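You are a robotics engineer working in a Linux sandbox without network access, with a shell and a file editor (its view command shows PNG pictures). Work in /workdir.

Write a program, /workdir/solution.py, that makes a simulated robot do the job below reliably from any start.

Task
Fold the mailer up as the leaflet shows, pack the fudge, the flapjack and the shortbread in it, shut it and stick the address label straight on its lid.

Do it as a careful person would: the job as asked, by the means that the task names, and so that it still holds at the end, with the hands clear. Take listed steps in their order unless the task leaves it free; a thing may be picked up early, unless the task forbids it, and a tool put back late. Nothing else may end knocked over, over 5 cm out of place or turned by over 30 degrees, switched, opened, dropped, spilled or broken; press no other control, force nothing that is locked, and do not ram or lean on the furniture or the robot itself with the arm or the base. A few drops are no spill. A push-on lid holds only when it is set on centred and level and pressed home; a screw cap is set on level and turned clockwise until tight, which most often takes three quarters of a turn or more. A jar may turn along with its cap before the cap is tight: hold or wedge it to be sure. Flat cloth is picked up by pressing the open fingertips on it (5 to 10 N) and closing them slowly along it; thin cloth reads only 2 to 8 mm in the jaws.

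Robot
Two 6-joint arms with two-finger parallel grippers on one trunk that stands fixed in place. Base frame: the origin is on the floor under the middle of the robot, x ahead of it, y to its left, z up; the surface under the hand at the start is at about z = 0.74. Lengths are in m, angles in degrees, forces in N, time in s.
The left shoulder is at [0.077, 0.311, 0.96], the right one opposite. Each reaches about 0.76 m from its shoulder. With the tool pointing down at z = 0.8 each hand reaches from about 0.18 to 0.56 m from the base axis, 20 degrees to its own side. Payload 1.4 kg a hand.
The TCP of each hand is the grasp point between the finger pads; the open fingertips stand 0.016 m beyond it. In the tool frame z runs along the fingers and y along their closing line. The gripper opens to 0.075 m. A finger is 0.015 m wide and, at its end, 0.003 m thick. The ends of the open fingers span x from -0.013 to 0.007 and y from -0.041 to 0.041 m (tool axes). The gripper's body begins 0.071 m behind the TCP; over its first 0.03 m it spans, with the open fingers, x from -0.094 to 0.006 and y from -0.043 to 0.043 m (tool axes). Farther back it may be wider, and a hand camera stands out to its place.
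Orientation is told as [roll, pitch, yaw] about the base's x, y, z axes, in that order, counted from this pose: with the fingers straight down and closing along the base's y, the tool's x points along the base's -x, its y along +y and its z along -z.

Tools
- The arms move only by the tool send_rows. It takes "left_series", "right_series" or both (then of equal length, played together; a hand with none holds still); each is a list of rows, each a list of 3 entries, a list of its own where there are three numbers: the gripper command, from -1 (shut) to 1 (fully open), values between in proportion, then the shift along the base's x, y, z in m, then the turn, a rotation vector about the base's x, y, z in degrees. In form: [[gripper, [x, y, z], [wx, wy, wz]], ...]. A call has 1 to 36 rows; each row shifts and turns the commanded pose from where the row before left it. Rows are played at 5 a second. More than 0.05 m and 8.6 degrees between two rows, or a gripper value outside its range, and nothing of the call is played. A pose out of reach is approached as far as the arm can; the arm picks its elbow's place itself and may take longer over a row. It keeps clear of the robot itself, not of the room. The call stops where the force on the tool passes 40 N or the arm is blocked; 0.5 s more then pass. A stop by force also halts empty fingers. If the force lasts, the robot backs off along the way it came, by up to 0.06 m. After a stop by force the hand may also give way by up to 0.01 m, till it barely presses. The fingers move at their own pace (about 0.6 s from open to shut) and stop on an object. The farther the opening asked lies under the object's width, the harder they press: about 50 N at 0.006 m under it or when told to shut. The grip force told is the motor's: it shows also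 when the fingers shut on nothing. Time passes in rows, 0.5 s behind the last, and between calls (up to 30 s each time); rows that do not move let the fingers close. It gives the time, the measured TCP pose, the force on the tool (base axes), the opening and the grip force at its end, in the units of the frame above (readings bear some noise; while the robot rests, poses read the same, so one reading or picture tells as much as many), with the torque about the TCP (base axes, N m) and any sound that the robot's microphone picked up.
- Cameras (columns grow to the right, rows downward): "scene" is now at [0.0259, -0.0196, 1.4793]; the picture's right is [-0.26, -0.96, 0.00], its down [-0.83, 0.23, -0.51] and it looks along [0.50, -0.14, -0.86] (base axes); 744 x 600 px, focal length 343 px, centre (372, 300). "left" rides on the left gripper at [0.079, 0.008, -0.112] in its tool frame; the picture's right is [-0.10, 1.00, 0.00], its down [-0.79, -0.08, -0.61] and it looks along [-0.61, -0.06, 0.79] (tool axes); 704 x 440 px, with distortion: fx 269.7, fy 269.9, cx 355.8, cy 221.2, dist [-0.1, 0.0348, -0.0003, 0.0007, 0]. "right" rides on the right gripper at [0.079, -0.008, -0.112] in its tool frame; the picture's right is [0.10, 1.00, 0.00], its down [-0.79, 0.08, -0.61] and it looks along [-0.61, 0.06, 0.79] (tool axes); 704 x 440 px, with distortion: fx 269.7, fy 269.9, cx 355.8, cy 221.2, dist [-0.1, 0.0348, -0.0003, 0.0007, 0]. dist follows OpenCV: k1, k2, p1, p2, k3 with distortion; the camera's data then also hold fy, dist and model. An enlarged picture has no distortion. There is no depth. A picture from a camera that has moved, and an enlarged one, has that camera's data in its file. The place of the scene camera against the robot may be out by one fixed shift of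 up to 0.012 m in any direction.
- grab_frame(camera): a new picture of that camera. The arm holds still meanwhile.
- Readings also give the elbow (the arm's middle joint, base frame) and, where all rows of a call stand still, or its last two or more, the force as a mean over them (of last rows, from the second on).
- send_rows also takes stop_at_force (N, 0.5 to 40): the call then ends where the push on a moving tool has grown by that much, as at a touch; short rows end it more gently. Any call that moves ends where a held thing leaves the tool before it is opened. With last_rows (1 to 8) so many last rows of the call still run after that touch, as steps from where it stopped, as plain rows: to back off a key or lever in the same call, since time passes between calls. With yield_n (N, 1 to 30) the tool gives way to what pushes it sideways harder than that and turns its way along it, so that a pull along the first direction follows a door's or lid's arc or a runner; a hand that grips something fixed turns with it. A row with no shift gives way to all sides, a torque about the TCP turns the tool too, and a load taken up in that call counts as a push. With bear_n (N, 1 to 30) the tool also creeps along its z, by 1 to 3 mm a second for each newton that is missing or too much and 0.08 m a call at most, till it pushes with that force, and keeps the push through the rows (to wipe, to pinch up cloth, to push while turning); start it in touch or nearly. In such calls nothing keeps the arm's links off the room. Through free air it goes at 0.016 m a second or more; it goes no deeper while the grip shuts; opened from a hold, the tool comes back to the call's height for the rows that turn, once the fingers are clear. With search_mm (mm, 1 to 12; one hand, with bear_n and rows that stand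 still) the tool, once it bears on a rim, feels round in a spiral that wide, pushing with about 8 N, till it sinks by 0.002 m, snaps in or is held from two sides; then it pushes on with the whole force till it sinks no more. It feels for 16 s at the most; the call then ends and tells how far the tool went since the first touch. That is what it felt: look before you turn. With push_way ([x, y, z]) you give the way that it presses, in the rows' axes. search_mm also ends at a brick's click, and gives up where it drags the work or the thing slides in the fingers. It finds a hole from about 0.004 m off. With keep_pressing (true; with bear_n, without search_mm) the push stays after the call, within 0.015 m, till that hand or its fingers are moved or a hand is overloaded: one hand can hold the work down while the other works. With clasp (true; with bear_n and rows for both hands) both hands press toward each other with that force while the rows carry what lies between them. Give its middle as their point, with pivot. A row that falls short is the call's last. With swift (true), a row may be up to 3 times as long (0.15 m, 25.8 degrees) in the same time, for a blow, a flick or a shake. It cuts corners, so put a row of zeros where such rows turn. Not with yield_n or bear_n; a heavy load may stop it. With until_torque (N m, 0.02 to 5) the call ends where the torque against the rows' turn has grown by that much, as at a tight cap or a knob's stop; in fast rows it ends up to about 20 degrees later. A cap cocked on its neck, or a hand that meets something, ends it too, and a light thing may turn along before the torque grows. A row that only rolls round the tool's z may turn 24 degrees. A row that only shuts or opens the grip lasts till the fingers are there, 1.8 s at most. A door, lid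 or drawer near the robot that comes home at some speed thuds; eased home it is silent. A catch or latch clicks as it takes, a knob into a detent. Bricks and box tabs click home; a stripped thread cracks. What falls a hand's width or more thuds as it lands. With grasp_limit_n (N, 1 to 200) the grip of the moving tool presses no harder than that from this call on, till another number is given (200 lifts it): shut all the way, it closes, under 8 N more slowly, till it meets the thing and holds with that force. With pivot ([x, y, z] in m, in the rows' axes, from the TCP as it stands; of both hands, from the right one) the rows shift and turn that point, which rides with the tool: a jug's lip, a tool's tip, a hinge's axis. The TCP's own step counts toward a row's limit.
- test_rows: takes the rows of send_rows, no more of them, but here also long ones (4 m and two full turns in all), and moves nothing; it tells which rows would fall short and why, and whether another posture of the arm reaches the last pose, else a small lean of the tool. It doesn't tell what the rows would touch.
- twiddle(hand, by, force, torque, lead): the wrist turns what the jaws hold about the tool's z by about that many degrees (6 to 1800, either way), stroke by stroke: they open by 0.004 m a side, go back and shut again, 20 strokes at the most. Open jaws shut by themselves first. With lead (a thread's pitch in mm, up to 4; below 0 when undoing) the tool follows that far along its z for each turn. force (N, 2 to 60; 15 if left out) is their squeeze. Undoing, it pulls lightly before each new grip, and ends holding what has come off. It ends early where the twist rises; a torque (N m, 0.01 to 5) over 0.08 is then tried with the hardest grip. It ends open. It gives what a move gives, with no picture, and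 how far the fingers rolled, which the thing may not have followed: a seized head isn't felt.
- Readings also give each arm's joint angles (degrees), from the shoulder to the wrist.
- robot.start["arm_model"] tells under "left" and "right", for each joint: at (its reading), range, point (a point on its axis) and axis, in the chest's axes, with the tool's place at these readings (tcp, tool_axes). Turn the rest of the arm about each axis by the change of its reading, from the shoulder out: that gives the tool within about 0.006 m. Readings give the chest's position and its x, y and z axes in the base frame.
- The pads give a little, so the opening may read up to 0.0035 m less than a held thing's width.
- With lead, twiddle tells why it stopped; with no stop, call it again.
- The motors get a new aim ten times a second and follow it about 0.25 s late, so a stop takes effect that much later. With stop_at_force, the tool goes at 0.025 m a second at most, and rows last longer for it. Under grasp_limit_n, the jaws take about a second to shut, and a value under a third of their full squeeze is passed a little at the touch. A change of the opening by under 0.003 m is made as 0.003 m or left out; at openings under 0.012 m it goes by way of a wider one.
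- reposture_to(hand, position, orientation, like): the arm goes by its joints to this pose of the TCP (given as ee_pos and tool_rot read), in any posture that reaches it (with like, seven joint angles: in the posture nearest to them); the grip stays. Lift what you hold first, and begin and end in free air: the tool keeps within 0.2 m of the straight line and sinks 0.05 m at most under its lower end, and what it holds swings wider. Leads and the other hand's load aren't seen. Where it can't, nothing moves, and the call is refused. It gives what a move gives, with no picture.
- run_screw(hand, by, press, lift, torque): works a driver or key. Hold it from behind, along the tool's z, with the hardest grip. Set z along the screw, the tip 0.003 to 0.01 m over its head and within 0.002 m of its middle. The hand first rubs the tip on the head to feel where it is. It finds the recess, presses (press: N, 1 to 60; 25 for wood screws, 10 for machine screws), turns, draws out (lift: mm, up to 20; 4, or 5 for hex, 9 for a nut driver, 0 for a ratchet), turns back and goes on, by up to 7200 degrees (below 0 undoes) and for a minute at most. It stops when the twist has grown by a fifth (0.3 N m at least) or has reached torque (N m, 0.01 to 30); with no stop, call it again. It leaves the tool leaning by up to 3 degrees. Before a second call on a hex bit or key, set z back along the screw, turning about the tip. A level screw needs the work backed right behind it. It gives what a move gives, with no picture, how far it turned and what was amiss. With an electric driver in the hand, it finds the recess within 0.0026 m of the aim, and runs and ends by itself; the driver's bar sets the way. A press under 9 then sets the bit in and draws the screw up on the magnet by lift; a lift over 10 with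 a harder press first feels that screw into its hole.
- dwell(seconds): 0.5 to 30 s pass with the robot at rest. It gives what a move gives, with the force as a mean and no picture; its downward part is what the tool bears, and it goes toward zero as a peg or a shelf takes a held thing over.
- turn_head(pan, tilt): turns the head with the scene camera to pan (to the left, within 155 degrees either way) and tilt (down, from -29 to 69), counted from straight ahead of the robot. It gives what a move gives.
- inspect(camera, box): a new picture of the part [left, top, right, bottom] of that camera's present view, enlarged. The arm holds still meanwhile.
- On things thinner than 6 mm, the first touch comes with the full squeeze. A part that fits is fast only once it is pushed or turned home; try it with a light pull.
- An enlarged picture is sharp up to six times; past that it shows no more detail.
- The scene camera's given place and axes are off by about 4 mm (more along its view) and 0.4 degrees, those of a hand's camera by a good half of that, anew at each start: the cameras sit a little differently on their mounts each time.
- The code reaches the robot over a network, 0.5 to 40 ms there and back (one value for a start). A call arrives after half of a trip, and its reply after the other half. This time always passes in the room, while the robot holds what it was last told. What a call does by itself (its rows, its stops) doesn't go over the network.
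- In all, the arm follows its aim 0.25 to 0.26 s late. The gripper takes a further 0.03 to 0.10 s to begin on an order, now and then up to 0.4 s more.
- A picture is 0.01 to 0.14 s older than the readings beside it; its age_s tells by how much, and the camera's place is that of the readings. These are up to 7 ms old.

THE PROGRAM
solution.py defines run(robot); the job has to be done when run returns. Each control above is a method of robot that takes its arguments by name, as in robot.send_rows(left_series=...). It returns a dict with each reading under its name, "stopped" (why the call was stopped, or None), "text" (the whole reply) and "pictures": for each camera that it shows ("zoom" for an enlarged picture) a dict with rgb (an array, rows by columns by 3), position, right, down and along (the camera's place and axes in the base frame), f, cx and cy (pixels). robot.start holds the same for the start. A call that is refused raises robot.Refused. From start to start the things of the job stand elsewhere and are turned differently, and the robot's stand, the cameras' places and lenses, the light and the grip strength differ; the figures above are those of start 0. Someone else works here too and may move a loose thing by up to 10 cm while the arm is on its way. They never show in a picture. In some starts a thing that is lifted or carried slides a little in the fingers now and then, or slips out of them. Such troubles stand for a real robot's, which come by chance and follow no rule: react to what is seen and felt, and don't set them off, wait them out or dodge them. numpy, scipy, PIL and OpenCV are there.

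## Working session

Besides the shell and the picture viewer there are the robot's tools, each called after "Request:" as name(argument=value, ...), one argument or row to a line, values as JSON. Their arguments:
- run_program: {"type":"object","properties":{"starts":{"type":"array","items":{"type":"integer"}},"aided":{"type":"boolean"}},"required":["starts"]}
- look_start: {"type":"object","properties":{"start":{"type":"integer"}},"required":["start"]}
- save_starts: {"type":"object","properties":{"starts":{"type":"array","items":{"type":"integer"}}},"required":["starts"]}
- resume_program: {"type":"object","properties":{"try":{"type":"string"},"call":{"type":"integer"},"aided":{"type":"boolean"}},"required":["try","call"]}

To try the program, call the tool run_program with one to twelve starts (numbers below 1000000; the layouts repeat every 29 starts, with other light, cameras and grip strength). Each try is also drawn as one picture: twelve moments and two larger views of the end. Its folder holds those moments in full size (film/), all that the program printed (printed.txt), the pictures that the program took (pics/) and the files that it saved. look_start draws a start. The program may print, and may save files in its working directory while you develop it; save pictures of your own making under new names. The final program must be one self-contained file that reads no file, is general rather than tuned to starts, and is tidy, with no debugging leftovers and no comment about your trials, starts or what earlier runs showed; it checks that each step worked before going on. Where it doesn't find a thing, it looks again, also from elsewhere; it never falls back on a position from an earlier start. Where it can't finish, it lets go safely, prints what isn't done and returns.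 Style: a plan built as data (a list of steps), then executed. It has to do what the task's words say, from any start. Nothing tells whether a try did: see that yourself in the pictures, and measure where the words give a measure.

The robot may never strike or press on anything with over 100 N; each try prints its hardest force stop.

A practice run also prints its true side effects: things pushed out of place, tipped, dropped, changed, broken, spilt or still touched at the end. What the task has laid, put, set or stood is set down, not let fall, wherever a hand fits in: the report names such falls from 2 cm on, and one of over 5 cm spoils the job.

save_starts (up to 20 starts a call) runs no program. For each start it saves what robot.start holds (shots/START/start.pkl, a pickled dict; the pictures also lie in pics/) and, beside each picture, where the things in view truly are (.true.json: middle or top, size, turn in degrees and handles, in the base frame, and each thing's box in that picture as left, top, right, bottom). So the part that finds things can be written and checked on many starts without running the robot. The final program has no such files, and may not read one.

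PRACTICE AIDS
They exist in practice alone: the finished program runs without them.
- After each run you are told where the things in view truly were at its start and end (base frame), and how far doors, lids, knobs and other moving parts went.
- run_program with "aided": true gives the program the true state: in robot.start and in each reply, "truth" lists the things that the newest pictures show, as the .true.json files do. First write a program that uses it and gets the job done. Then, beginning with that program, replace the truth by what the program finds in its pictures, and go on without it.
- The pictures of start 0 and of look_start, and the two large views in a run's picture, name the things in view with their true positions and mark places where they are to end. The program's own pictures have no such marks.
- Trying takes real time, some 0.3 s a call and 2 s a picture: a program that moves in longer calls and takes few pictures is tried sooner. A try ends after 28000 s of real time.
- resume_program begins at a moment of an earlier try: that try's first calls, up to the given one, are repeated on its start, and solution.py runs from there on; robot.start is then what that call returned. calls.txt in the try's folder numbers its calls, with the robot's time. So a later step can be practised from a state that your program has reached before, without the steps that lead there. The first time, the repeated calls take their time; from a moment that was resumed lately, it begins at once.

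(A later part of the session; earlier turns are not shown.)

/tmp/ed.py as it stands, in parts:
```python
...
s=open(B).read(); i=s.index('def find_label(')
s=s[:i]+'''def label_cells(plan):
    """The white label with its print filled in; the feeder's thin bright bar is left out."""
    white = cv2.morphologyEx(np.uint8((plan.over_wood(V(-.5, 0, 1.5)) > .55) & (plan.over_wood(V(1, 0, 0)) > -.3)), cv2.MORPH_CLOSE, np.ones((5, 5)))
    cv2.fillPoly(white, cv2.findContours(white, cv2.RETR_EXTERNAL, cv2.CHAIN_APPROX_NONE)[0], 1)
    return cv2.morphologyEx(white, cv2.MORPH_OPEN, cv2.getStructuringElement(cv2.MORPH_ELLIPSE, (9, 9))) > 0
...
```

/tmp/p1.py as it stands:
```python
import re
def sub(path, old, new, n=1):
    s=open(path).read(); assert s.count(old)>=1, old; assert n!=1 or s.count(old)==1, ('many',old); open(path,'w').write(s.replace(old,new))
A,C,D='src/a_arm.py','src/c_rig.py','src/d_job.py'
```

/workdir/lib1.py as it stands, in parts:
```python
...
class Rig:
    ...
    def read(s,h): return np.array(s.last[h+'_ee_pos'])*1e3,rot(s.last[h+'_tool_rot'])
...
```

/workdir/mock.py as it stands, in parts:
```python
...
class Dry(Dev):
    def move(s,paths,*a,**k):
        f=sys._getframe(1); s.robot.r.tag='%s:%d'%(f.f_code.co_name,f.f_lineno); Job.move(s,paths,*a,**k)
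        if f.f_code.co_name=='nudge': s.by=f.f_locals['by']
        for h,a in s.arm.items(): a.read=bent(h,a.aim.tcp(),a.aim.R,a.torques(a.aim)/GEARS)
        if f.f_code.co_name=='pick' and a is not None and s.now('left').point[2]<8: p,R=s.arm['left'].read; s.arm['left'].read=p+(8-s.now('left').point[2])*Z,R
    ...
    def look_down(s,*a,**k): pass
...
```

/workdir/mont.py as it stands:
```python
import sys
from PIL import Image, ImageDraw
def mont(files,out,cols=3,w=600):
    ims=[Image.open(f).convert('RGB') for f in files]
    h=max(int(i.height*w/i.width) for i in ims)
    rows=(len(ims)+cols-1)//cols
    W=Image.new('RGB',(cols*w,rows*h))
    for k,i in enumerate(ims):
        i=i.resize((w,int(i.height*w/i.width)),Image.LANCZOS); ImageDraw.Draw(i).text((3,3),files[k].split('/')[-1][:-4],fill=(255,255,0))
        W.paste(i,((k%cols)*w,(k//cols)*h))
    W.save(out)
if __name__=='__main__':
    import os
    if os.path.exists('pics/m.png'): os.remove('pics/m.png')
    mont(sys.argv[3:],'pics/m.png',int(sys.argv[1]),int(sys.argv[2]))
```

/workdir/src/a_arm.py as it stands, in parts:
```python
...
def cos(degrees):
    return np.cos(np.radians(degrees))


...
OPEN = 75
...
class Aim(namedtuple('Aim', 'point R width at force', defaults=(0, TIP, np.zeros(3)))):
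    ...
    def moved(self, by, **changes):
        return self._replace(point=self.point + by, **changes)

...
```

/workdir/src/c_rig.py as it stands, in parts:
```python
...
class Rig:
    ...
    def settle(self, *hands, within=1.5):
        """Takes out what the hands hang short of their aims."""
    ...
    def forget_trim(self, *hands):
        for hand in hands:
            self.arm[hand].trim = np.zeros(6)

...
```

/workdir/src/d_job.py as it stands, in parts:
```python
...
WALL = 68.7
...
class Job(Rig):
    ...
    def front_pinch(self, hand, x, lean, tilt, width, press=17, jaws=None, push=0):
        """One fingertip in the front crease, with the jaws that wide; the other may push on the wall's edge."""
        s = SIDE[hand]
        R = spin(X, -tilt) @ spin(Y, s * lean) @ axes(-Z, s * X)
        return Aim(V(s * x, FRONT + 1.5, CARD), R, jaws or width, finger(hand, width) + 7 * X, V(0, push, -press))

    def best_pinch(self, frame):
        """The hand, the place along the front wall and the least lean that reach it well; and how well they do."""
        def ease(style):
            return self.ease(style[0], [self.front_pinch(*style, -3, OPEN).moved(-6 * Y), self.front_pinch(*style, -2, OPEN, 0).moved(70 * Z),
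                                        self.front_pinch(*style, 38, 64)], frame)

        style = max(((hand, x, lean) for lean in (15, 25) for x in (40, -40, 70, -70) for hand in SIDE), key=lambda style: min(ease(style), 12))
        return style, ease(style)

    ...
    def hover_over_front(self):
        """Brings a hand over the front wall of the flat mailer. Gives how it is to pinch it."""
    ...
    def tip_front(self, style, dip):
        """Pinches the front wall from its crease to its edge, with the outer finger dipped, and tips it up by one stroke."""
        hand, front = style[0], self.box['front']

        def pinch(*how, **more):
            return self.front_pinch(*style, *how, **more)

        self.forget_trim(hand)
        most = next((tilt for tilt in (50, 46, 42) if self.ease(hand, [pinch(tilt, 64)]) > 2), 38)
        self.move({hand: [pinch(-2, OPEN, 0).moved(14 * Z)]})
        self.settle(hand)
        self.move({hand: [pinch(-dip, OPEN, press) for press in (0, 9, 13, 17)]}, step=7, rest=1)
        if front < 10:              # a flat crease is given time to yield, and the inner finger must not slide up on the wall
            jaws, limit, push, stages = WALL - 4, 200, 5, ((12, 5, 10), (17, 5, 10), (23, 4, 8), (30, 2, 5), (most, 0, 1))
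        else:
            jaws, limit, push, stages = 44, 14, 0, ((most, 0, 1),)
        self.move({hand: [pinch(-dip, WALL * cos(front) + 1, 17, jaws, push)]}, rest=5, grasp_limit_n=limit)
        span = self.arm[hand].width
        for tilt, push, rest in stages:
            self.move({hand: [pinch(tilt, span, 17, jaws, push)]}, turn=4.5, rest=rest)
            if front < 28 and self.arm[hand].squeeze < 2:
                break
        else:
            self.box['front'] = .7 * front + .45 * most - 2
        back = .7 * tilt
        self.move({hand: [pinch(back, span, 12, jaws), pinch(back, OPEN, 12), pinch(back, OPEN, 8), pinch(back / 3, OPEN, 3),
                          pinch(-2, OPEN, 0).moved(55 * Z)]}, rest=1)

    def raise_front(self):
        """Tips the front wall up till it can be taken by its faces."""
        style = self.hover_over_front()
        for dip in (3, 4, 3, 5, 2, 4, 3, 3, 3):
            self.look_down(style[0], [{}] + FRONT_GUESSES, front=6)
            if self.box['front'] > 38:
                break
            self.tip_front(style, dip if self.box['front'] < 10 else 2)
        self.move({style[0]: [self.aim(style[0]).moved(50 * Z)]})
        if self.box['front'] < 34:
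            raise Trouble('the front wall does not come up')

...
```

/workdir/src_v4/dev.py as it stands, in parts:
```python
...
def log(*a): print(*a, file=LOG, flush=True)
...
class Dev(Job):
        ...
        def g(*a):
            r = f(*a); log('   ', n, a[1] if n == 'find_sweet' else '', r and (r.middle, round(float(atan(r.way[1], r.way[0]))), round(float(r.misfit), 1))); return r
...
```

```bash
cd /workdir && cat > lr <<'E'
#!/bin/bash
# lr RUN: the raise_front strokes
for d in /workdir/runs/$1*; do /workdir/lf $(basename $d) 'fit|find_|park|withdraw|^cal|stand_aside|hover' | sed -E 's/tip_front://; s/\]\[[^]]*\] F/] F/' | awk '/saved 01/{print;exit} !/w7[345]\.[0-9]\/0/||/nudge/' | cut -c1-90; done
E
chmod +x lr; ./lr 090
```

```text
/workdir/runs/090_start10
== saved 00 at call 31 27s M(353 26 0|-94) 
34 31s nudge:968 l [1.5 1.8 4.3] F[0 1 1] w74.7/0 M(353 26 0|-94) 
35 34s nudge:969 l [-5.9 -5.6 5.3] F[-6 -8 6] w74.7/0 M(390 16 1|-94) 
36 36s nudge:970 l [-2.4 0.2 -2.2] F[-6 -9 0] w74.7/0 M(390 15 1|-94) 
46 48s 1007 r [1.3 -0.1 -0.1] F[-1 -1 18] w65.1/4 M(389 15 1|-94) 
47 52s 1010 r [2.2 -2.9 -0.2] F[0 -7 18] w65.1/2 M(389 15 0|-94) front=13
48 55s 1010 r [2.9 -1.6 -0.7] F[0 -5 16] w63.9/0 M(389 15 1|-94) 
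54 63s 1007 r [3.5 -1.6 0.3] F[2 -2 17] w65.1/3 M(388 15 1|-94) 
55 66s 1010 r [4 -3.7 -0.5] F[0 -7 16] w63.9/0 M(388 15 1|-94) 
61 75s 1007 r [2 -2.3 -0 ] F[2 -3 16] w65.3/5 M(386 15 1|-94) 
62 78s 1010 r [3.3 -0 -0.2] F[0 -6 15] w65.1/4 M(391 15 0|-94) front=12
63 81s 1010 r [3.6 -0.2 0 ] F[-1 -6 15] w65.1/4 M(391 15 0|-94) front=17
64 84s 1010 r [3.9 0.6 -0.4] F[-1 -5 15] w63.7/0 M(391 15 1|-94) 
71 93s 1007 r [1 -4 0.5] F[0 -1 21] w64.4/1 M(390 15 1|-94) front=2
72 96s 1010 r [2 -6.8 -0.6] F[-1 -7 17] w63.7/0 M(390 15 1|-94) 
79 106s 1007 r [1.5 -0.5 -0.3] F[1 -5 20] w65.8/7 M(389 15 1|-94) front=2
80 109s 1010 r [2.1 -2.6 -0.4] F[0 -7 18] w65.5/6 M(389 15 0|-94) front=15
81 112s 1010 r [2.3 -2.8 -0.3] F[-1 -7 19] w65.5/6 M(389 15 0|-94) front=20
82 115s 1010 r [2.6 -2.9 0.4] F[-1 -6 18] w65.5/6 M(390 15 0|-94) front=26
83 117s 1010 r [2.6 -3.1 0.9] F[0 -3 18] w65.3/5 M(390 15 0|-94) front=33
84 118s 1010 r [2.6 -3 2.2] F[-1 0 18] w65.3/6 M(390 15 0|-94) front=44
90 127s 1007 r [-0.4 -0.7 -0.2] F[3 -2 20] w65.1/12 M(387 15 1|-94) front=16
91 130s 1010 r [2.2 -2.8 2 ] F[-1 -2 15] w61.6/11 M(387 15 0|-94) front=60
97 139s 1007 r [0.4 -0.8 -0.1] F[2 0 18] w55.4/8 M(383 15 1|-95) front=33
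98 STOP stopped in row 6 (right hand): the held thing left the tool; the comma
99 142s 1010 r [1.5 -0.6 -1.4] F[-2 -1 17] w43.2/0 M(383 15 0|-95) 
== saved 01 at call 102 146s M(383 15 1|-95) front=44
/workdir/runs/090_start11
== saved 00 at call 31 26s M(342 -106 0|-85) 
34 30s nudge:968 r [3.2 1.8 2.9] F[-1 0 4] w74.9/0 M(342 -106 0|-85) 
35 33s nudge:969 r [3.5 -2.3 4.3] F[1 -5 3] w74.9/0 M(404 -98 1|-85) 
36 35s nudge:970 r [0.8 1.4 -2.4] F[0 -1 -4] w74.9/0 M(404 -98 1|-85) 
46 46s 1007 r [2.1 -4.4 -1.2] F[-1 -3 13] w65.5/5 M(402 -98 1|-85) 
47 50s 1010 r [3.9 -3.5 -1.5] F[0 -6 13] w65.5/5 M(406 -98 0|-85) front=13
48 52s 1010 r [4.1 -3.8 -1 ] F[-1 -6 13] w65.5/4 M(406 -98 0|-85) front=18
49 55s 1010 r [4.1 -3.9 -0.9] F[-1 -4 14] w65.3/5 M(406 -98 0|-85) front=24
50 57s 1010 r [3.7 -3.7 -1 ] F[-1 -2 14] w64.0/0 M(406 -98 1|-85) front=6
57 66s 1007 r [1.9 -5.6 -0.9] F[2 -6 17] w64.7/1 M(404 -98 1|-85) front=5
58 70s 1010 r [3.2 -8.8 -1.5] F[-1 -5 14] w64.0/0 M(404 -98 1|-85) front=3
66 80s 1007 r [2.3 -4 -1.6] F[0 -4 16] w64.7/1 M(402 -99 1|-85) front=6
67 83s 1010 r [3.6 -6.9 -1.1] F[-1 -7 14] w64.5/1 M(402 -99 1|-85) front=19
74 93s 1007 r [3 -5.8 -0.4] F[0 -5 20] w65.0/0 M(402 -99 1|-85) front=8
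75 96s 1010 r [4 -9 -1.8] F[0 -5 16] w64.5/0 M(402 -99 1|-85 t1) front=2
81 104s 1007 r [2.5 -3.2 -1.8] F[1 -7 15] w66.0/7 M(401 -99 1|-85) front=6
82 108s 1010 r [3.8 -5.5 -1.7] F[0 -5 14] w65.8/6 M(401 -99 0|-85) front=20
83 110s 1010 r [3.9 -5.9 -1.7] F[-1 -6 15] w65.8/6 M(401 -99 0|-85) front=25
84 113s 1010 r [3.3 -6.2 -1.1] F[0 -5 15] w65.5/3 M(401 -99 0|-85) front=31
85 115s 1010 r [3.4 -6.1 -0.5] F[-1 -3 15] w65.3/3 M(401 -99 0|-85) front=38
86 116s 1010 r [3 -6.2 0.2] F[0 -2 16] w65.3/3 M(401 -99 0|-85) front=49
92 125s 1007 r [0.4 -2.2 -1.4] F[-1 -3 18] w63.4/15 M(399 -99 1|-85) front=16
93 128s 1010 r [2.5 -4.8 1.2] F[-1 -2 14] w62.1/9 M(399 -99 0|-85) front=64
99 137s 1007 r [-0.4 0.3 -1.3] F[-1 4 16] w52.8/6 M(396 -99 1|-86) front=37
100 STOP stopped in row 4 (right hand): the held thing left the tool; the comma
101 141s 1010 r [3.1 -1.3 -2.9] F[0 -6 17] w43.2/1 M(397 -99 0|-86) front=94
== saved 01 at call 104 146s M(396 -99 1|-86) front=46
/workdir/runs/090_start2
== saved 00 at call 31 27s M(441 -147 0|-88) 
40 37s 1007 r [4 -2.4 -2 ] F[2 -7 20] w66.1/8 M(439 -147 1|-88) 
41 40s 1010 r [5.4 -4.5 -2.1] F[0 -7 16] w66.1/7 M(441 -146 0|-87) front=14
42 43s 1010 r [5.5 -4.9 -2 ] F[-1 -6 16] w66.1/6 M(441 -146 0|-87) front=19
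43 46s 1010 r [4.9 -5.5 -1.7] F[-1 -5 16] w65.5/4 M(441 -146 0|-87) front=25
44 47s 1010 r [4.5 -5.7 -1.3] F[0 -3 17] w65.3/4 M(441 -146 0|-87) front=32
45 48s 1010 r [4.7 -5.7 -1 ] F[0 -6 16] w65.3/4 M(441 -146 0|-87) front=40
51 57s 1007 r [1.8 -1.1 -1.7] F[1 -3 19] w65.9/13 M(439 -146 1|-87) front=13
52 60s 1010 r [3.9 -4.8 -0.8] F[-1 -1 16] w63.6/8 M(439 -146 0|-87) front=54
59 70s 1007 r [0.7 -0.4 -1.7] F[1 -3 19] w63.2/12 M(437 -146 1|-86) front=20
60 72s 1010 r [1.9 -4.2 -1 ] F[-2 0 17] w60.9/14 M(437 -146 0|-86) front=61
68 84s 1007 r [1.1 3.3 -1.4] F[-1 2 19] w48.9/4 M(434 -147 1|-87) front=42
69 STOP stopped in row 5 (right hand): the held thing left the tool; the comma
70 87s 1010 r [2.9 -2.8 -2.2] F[-2 -2 16] w43.5/0 M(435 -146 0|-87) 
== saved 01 at call 73 91s M(434 -147 1|-87) front=42
```

```bash
cd /workdir && grep -n -E "^(3[0-9]|4[0-6]) " runs/090_start10/calls.txt | tr '\n' ';'; cat > e.py <<'E'
TRIES=2
LAST=1
def shot(g,hand,tag):
    r=g.robot.inspect(camera=hand,box=[252,170,462,300]); im=r['pictures']['zoom']['rgb']
    cv2.imwrite('z%03d_%s.png'%(g.robot.n,tag),np.asarray(im)[...,::-1])
def stroke(g,style,dip,tilts):
    hand=style[0]
    def pinch(*how,**more): return g.front_pinch(*style,*how,**more)
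    g.forget_trim(hand)
    g.move({hand: [pinch(-2, OPEN, 0).moved(14 * Z)]}); g.settle(hand)
    g.move({hand: [pinch(-dip, OPEN, press) for press in (0, 9, 13, 17)]}, step=7, rest=1); shot(g,hand,'press')
    g.move({hand: [pinch(-dip, WALL + 1, 17, 44, 3)]}, rest=5, grasp_limit_n=14); shot(g,hand,'shut')
    span=g.arm[hand].width
    for tilt in tilts:
        g.move({hand: [pinch(tilt, span, 17, 44, 3)]}, turn=4.5, rest=1); shot(g,hand,'t%d'%tilt)
        if g.arm[hand].width<52: break
    back=.7*tilt
    g.move({hand: [pinch(back, span, 12, 44), pinch(back, OPEN, 12), pinch(back, OPEN, 8), pinch(back / 3, OPEN, 3), pinch(-2, OPEN, 0).moved(55 * Z)]}, rest=1)
    g.look_down(hand, [{}], front=6)
def main(g):
    style=g.hover_over_front(); log(style); g.look_down(style[0],[{}],front=6)
    stroke(g,style,3,(0,4,8,12))
    stroke(g,(*style[:2],0),3,(0,4,8,12))
E
./mk 090_start10 00
```

```text
30:30 25.2 s inspect;31:31 26.9 s send_rows;32:32 26.9 s grab_frame;33:33 27.1 s inspect;34:34 31.1 s send_rows;35:35 34.0 s send_rows;36:36 35.6 s send_rows;37:37 38.4 s send_rows;38:38 38.4 s grab_frame;39:39 38.5 s inspect;40:40 42.2 s send_rows;41:41 42.2 s inspect;42:42 42.3 s grab_frame;43:43 43.6 s send_rows;44:44 44.5 s send_rows;45:45 46.8 s send_rows;46:46 48.5 s send_rows;resume 090_start10 31
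```

Request:
resume_program(
  try="090_start10",
  call=31,
  aided=true,
)

```text
start 10: the program ran to its end; ended at 67 s after 43 calls; force stops 0; side effects: none; picture: runs/091_start10/film.png
truly, at the start (base frame, m): mailer middle [0.353, 0.026, 0.741], turned -94.0 degrees; fudge middle [0.323, 0.333, 0.756], turned -92.0 degrees; mailer inside top [0.357, 0.026, 0.743], turned -94.0 degrees; flapjack middle [0.41, 0.334, 0.756], turned -89.0 degrees; shortbread middle [0.497, 0.336, 0.756], turned -86.0 degrees; address label middle [0.333, -0.325, 0.815], turned -107.0 degrees; mailer front wall middle [0.258, 0.032, 0.741], turned to 0.0 degrees (shut 90.0, open 0.0); mailer right front ear middle [0.25, -0.09, 0.741], turned to -0.0 degrees (shut 90.0, open 0.0); mailer right outer wall middle [0.344, -0.107, 0.741], turned to 0.0 degrees (shut 90.0, open 0.0); mailer right wall top middle [0.341, -0.145, 0.741], turned to 0.0 degrees (shut 90.0, open 0.0); mailer left front ear middle [0.267, 0.155, 0.741], turned to -0.0 degrees (shut 90.0, open 0.0); mailer back wall middle [0.449, 0.019, 0.741], turned to -0.0 degrees (shut 90.0, open 0.0); mailer right inner wall middle [0.339, -0.182, 0.741], turned to 0.0 degrees (shut 90.0, open 0.0); mailer right back ear middle [0.439, -0.103, 0.741], turned to 0.0 degrees (shut 90.0, open 0.0); orange t-shirt middle [0.321, 0.561, 0.751], its own corners (two of the hem, then the upper outer ends) [[0.44, 0.585, 0.753], [0.438, 0.52, 0.749], [0.352, 0.491, 0.749], [0.353, 0.634, 0.751]], the middle of its top edge [0.446, 0.564, 0.748], 27% lying open; mailer left outer wall middle [0.362, 0.159, 0.741], turned to 0.0 degrees (shut 90.0, open 0.0)
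truly, at the end (base frame, m): mailer middle [0.386, 0.018, 0.742], turned -93.0 degrees; fudge middle [0.323, 0.333, 0.756], turned -92.0 degrees; mailer inside top [0.39, 0.018, 0.743], turned -93.0 degrees; flapjack middle [0.41, 0.334, 0.756], turned -89.0 degrees; address label middle [0.333, -0.325, 0.815], turned -107.0 degrees; mailer left front ear middle [0.299, 0.146, 0.742], turned to 0.1 degrees (shut 90.0, open 0.0); mailer front wall middle [0.29, 0.024, 0.742], turned to 0.1 degrees (shut 90.0, open 0.0); mailer left outer wall middle [0.394, 0.151, 0.742], turned to 0.1 degrees (shut 90.0, open 0.0); mailer left wall top middle [0.396, 0.188, 0.742], turned to 0.0 degrees (shut 90.0, open 0.0); mailer left inner wall middle [0.398, 0.226, 0.742], turned to 0.0 degrees (shut 90.0, open 0.0); mailer right front ear middle [0.284, -0.099, 0.742], turned to 0.0 degrees (shut 90.0, open 0.0); mailer left back ear middle [0.488, 0.135, 0.742], turned to 0.0 degrees (shut 90.0, open 0.0); label feeder middle [0.37, -0.336, 0.777], turned -107.0 degrees; mailer back wall middle [0.482, 0.012, 0.742], turned to -0.1 degrees (shut 90.0, open 0.0); mailer right outer wall middle [0.378, -0.115, 0.742], turned to 0.0 degrees (shut 90.0, open 0.0); mailer right wall top middle [0.375, -0.153, 0.742], turned to 0.0 degrees (shut 90.0, open 0.0)
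truly, parts that move: mailer front wall turns from 90 (shut) to 0 (open) degrees: 0 at the start, -0.1 to 14.4 on the way, 0.1 at the end; mailer right front ear turns from 90 (shut) to 0 (open) degrees: -0 at the start, -0 to -0 on the way, 0 at the end; mailer right outer wall turns from 90 (shut) to 0 (open) degrees: 0 at the start, 0 to 0.1 on the way, 0 at the end; mailer right wall top turns from 90 (shut) to 0 (open) degrees: 0 at the start, 0 to 0 on the way, 0 at the end; mailer left front ear turns from 90 (shut) to 0 (open) degrees: -0 at the start, -0 to 0.1 on the way, 0.1 at the end; mailer back wall turns from 90 (shut) to 0 (open) degrees: -0 at the start, -0.1 to -0 on the way, -0.1 at the end; mailer right inner wall turns from 90 (shut) to 0 (open) degrees: 0 at the start, 0 to 0 on the way, 0 at the end; mailer right back ear turns from 90 (shut) to 0 (open) degrees: 0 at the start, 0 to 0 on the way, 0 at the end
```

```bash
cd /workdir && ./lf 091 'fit|park' | cut -c1-120; ls runs/091*/; python3 mont.py 3 520 runs/091*/z*.png
```

```text
/workdir/runs/091_start10
34 32s nudge:968 l [1.1 2.6 4.5][0.5 -0.3 -0.1] F[0 -1 4] w74.7/0 M(353 26 0|-94) 
35 34s nudge:969 l [-6.2 -6.7 4.8][-0.9 0.8 -0.6] F[-4 -12 7] w74.7/0 M(389 17 1|-94) 
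36 36s nudge:970 l [-3.3 -0.2 -2.7][-0.4 0.1 -0.2] F[4 5 -3] w74.7/0 M(389 16 1|-94) 
40 42s hover_over_front:985 l [1.3 2.5 3.7][0.3 0.1 0.4] F[0 1 1] w74.7/0 M(389 16 1|-94) 
('left', 70, 25)
43 44s stroke:1835 l [0.4 1.9 4.9][0.3 0.1 0.3] F[-2 -1 4] w74.7/0 M(389 16 1|-94) 
45 47s stroke:1836 l [-1.4 -0.2 -0.3][-0.8 -0.6 0.9] F[-2 1 22] w74.5/0 M(389 17 1|-94) 
47 49s stroke:1837 l [-3.3 -2.1 -0.5][-0.8 -0.4 1.2] F[-3 -4 22] w64.9/10 M(386 17 1|-94) 
49 50s stroke:1840 l [-3.9 -4.4 -1.1][-1 0.4 1.2] F[-2 -11 23] w64.6/8 M(386 17 1|-94) front=3
51 50s stroke:1840 l [-4.1 -4.6 -1 ][-1.2 0.8 1 ] F[-1 -7 20] w64.6/8 M(386 17 1|-94) front=7
53 52s stroke:1840 l [-4.6 -4.7 -0.9][-1.1 0.8 0.7] F[0 -9 20] w64.6/17 M(386 17 1|-94) front=10
55 52s stroke:1840 l [-4.7 -5.1 -0.9][-1.2 1.2 0.5] F[1 -5 19] w64.4/16 M(386 17 1|-94) front=14
57 54s stroke:1843 l [-0.5 1.2 -3.2][-0.4 -0.3 -0.2] F[0 1 0] w75.0/0 M(386 17 1|-94) 
59 56s stroke:1835 l [-1.3 1.6 2 ][-0.1 -0.6 -0.1] F[-2 1 4] w75.0/0 M(386 17 1|-94) 
61 59s stroke:1836 l [2.2 -1.8 -0.8][-1.2 -0.3 -0.1] F[0 4 16] w74.5/0 M(386 17 1|-94) 
63 61s stroke:1837 l [0.6 -3.5 -1.2][-1.3 -0.2 -0 ] F[-2 -3 16] w65.3/15 M(384 17 1|-94) 
65 62s stroke:1840 l [-0.2 -5.8 -1 ][-0.4 0.4 0.1] F[0 -4 16] w65.1/16 M(384 17 1|-94) front=2
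67 63s stroke:1840 l [-0.5 -5.8 -0.8][-0.8 0.5 0 ] F[1 -5 15] w65.1/15 M(384 17 1|-94) front=6
69 64s stroke:1840 l [-0.4 -6.2 -0.6][-1 0.9 -0.1] F[-1 -4 16] w65.1/15 M(384 17 1|-94) front=10
71 65s stroke:1840 l [-0.9 -6.3 -0.3][-0.8 0.9 -0.2] F[0 -5 14] w65.1/15 M(384 17 0|-94) front=14
73 67s stroke:1843 l [1.5 -0 -3.7][-0 0.3 0.2] F[2 2 -1] w75.0/0 M(386 18 1|-93) 
calls.txt
film
film.png
log.txt
pics
printed.txt
solution.py
z046_press.png
z048_shut.png
z050_t0.png
z052_t4.png
z054_t8.png
z056_t12.png
z062_press.png
z064_shut.png
z066_t0.png
z068_t4.png
z070_t8.png
z072_t12.png
```

View /workdir/pics/m.png

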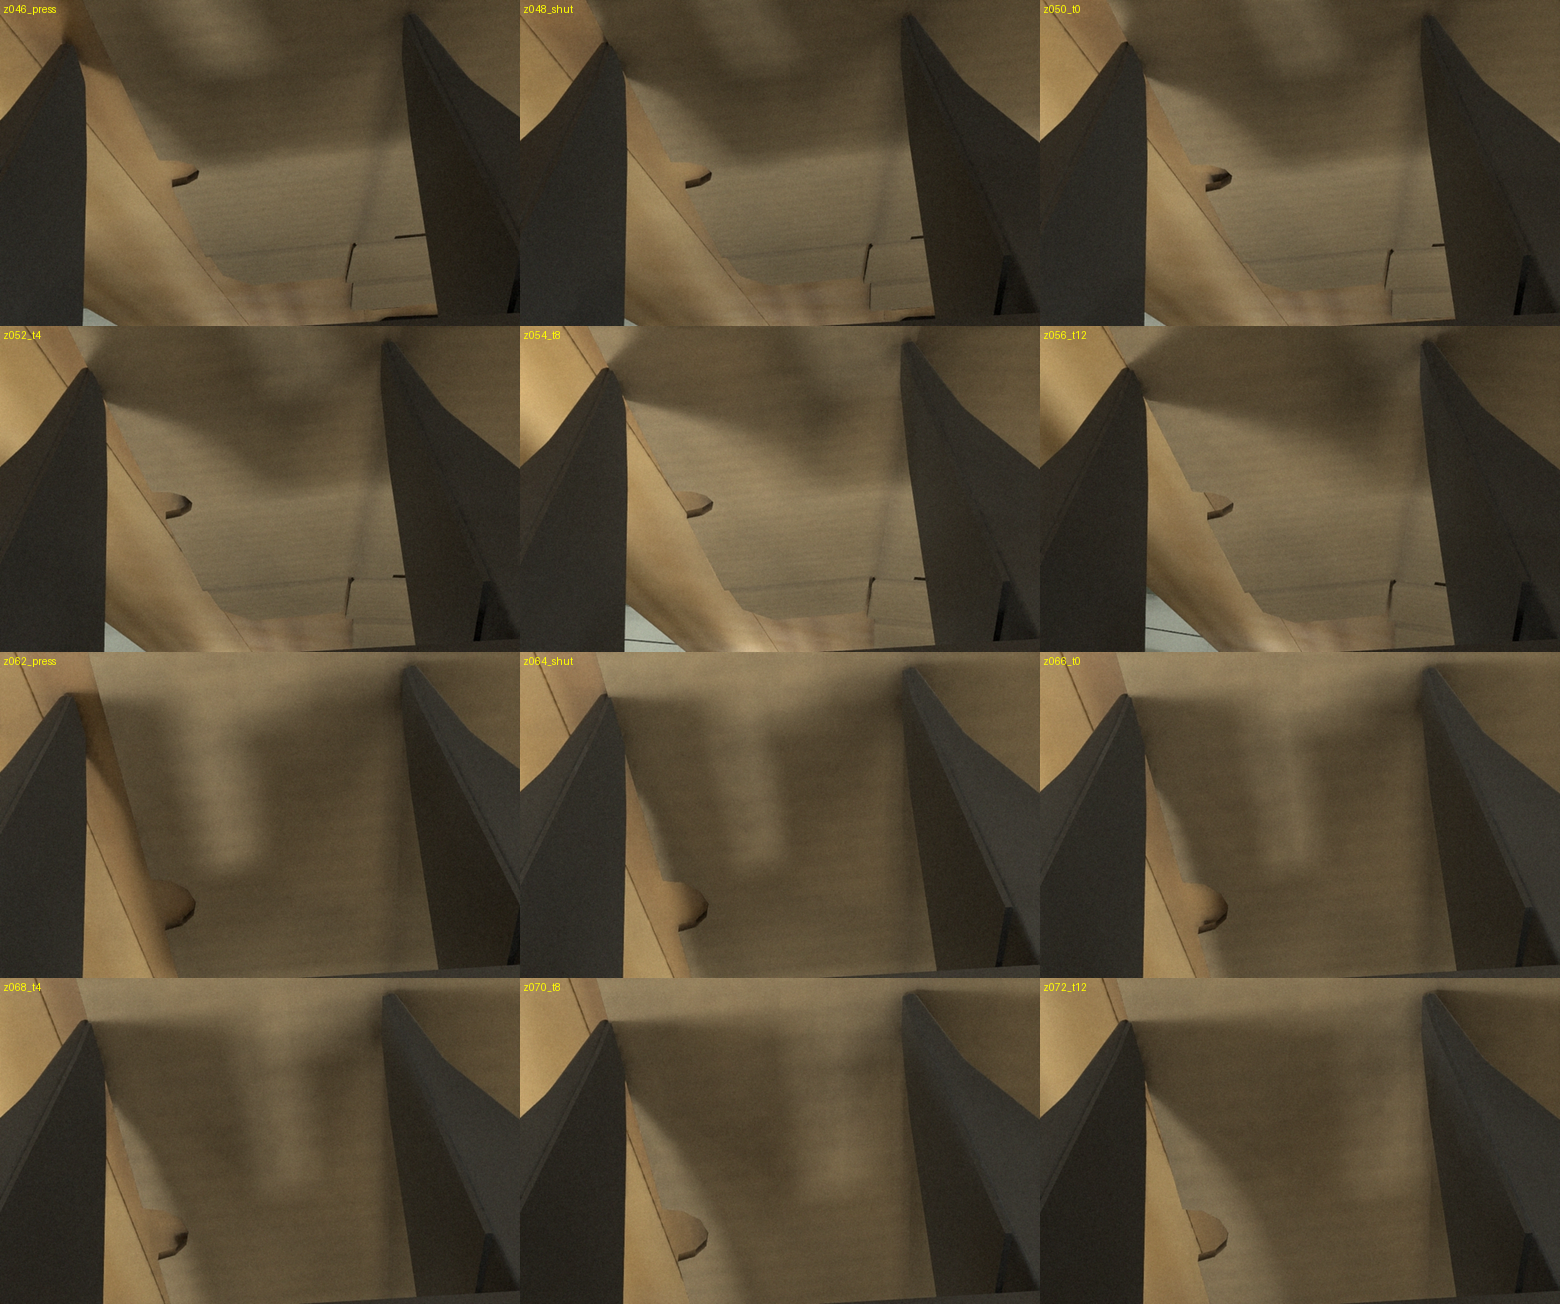

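```bash
cd /workdir && python3 - <<'E'
exec(open('/tmp/p1.py').read())
s=open(D).read()
a=s.index("        if front < 10:              # a flat"); b=s.index("    def raise_front(")
s=s[:a]+'''        if front < 10:              # a flat crease is given time to yield
            push, stages = 3, ((12, 3, 6), (17, 3, 6), (23, 3, 6), (30, 2, 4), (most, 0, 1))
        else:
            push, stages = 0, ((most, 0, 1),)
        self.move({hand: [pinch(-dip, WALL * cos(front) + 1, 17, 44, push)]}, rest=5, grasp_limit_n=14)
        span = self.arm[hand].width
        for tilt, push, rest in stages:
            self.move({hand: [pinch(tilt, span, 17, 44, push)]}, turn=4.5, rest=rest)
            if front < 28 and self.arm[hand].width < 52:
                break
        else:
            self.box['front'] = .7 * front + .45 * most - 2
        back = .7 * tilt
        self.move({hand: [pinch(back, span, 12, 44), pinch(back, OPEN, 12), pinch(back, OPEN, 8), pinch(back / 3, OPEN, 3),
                          pinch(-2, OPEN, 0).moved(55 * Z)]}, rest=1)

'''+s[b:]
open(D,'w').write(s)
sub(D,"for lean in (15, 25) for x in (40, -40, 70, -70)","for lean in (0,) for x in (40, -40, 70, -70)")
sub(D,"for dip in (3, 4, 3, 5, 2, 4, 3, 3, 3):","for dip in (3, 3, 2.5, 3.5, 3, 2, 4, 3, 3):")
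E
printf 'TRIES=2\nLAST=1\n' > e.py; ./mk; ./mall 200
```

```text
0 79s ('right', 40, 0) -11; NUDGE[  0. -30.] room52; ('right', 40, 0) -2; NUDGE[  0. -30.] room51; ('right', 40, 0) 5
1 68s ('right', 70, 0) -5; NUDGE[30.  0.] room16; ('right', 70, 0) 9
     nudge:968 l reach=6
2 66s ('right', 70, 0) 2; NUDGE[  0. -30.] room38; ('right', 70, 0) 9
3 59s ('left', -40, 0) -8; NUDGE[ 0. 40.] room15; ('left', 40, 0) 14
4 57s ('left', 70, 0) 11
5 56s ('right', -40, 0) 12
6 49s ('left', 40, 0) 9
7 57s ('right', -70, 0) 4; NUDGE[12. 40.] room12; ('right', 70, 0) 13
8 66s ('left', -70, 0) -14; NUDGE[-12.  40.] room24; ('left', 70, 0) 7
9 48s ('right', 40, 0) 18
10 66s ('right', 40, 0) -7; NUDGE[ 7.5 25. ] room11; ('right', 70, 0) 6
11 66s ('left', 40, 0) -14; NUDGE[12. 40.] room27; ('right', 70, 0) 8
12 48s ('left', 70, 0) 13
13 68s ('right', 40, 0) -2; NUDGE[-30.   0.] room45; ('left', 70, 0) 7
14 47s ('right', 40, 0) 14
15 65s ('left', 40, 0) -16; NUDGE[ 0. 60.] room46; ('right', 70, 0) 7
16 59s ('right', -40, 0) 5; NUDGE[-12.  40.] room-1; ('right', 40, 0) 8
17 67s ('right', 40, 0) -5; NUDGE[12. 40.] room44; ('right', 70, 0) 10
18 65s ('left', 40, 0) -6; NUDGE[ 7.5 25. ] room36; ('right', 70, 0) 6
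19 55s ('right', 70, 0) 6
```

```bash
cd /workdir && cat e.py && wc -l src/*.py && cat mk && ls
```

```text
TRIES=2
LAST=1
  210 src/a_arm.py
  338 src/b_vis.py
  336 src/c_rig.py
  831 src/d_job.py
  110 src/dev.py
 1825 total
#!/usr/bin/env python3
"""mk [RUN STATE]: builds the development solution.py, optionally from a saved state"""
import os,sys,glob,base64,pickle
st=None
if len(sys.argv)>2:
    d=glob.glob(f'/workdir/runs/{sys.argv[1]}*/state_{sys.argv[2]}.pkl')[0]; b=open(d,'rb').read(); st=base64.b64encode(b).decode(); print('resume',d.split('/')[3],pickle.loads(b)[0])
open('/workdir/solution.py','w').write(''.join(open('/workdir/'+f).read() for f in('src/a_arm.py','src/b_vis.py','src/c_rig.py','src/d_job.py','src/dev.py',os.environ.get('E','e.py')))+'\nSTATE=%r\nFIRST=%d\n'%(st,int(sys.argv[3]) if len(sys.argv)>3 else int(sys.argv[2])+1 if st and sys.argv[2].isdigit() else 0))
chk.py
d.py
dry.py
e.py
e2.py
fitarm.py
fitbody.py
geo.py
kin.py
lay.py
lay2.py
lf
lg
lg2
lib0.py
lib1.py
lk
lp
lq
lr
lt
mall
mk
mock.py
mont.py
ops.py
pics
pk.py
rect.py
runs
shots
sm
solution.py
spheres.npy
src
src_v1
src_v2
src_v3
src_v4
st.py
start0
t1.py
t10.py
t11.py
t12.py
t13.py
t14.py
t15.py
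t16.py
t17.py
t18.py
t19.py
t2.py
t20.py
t21.py
t22.py
t23.py
t24.py
t3.py
t4.py
t5.py
t6.py
t7.py
t8.py
t9.py
tail.py
vis.py
vt.py
```

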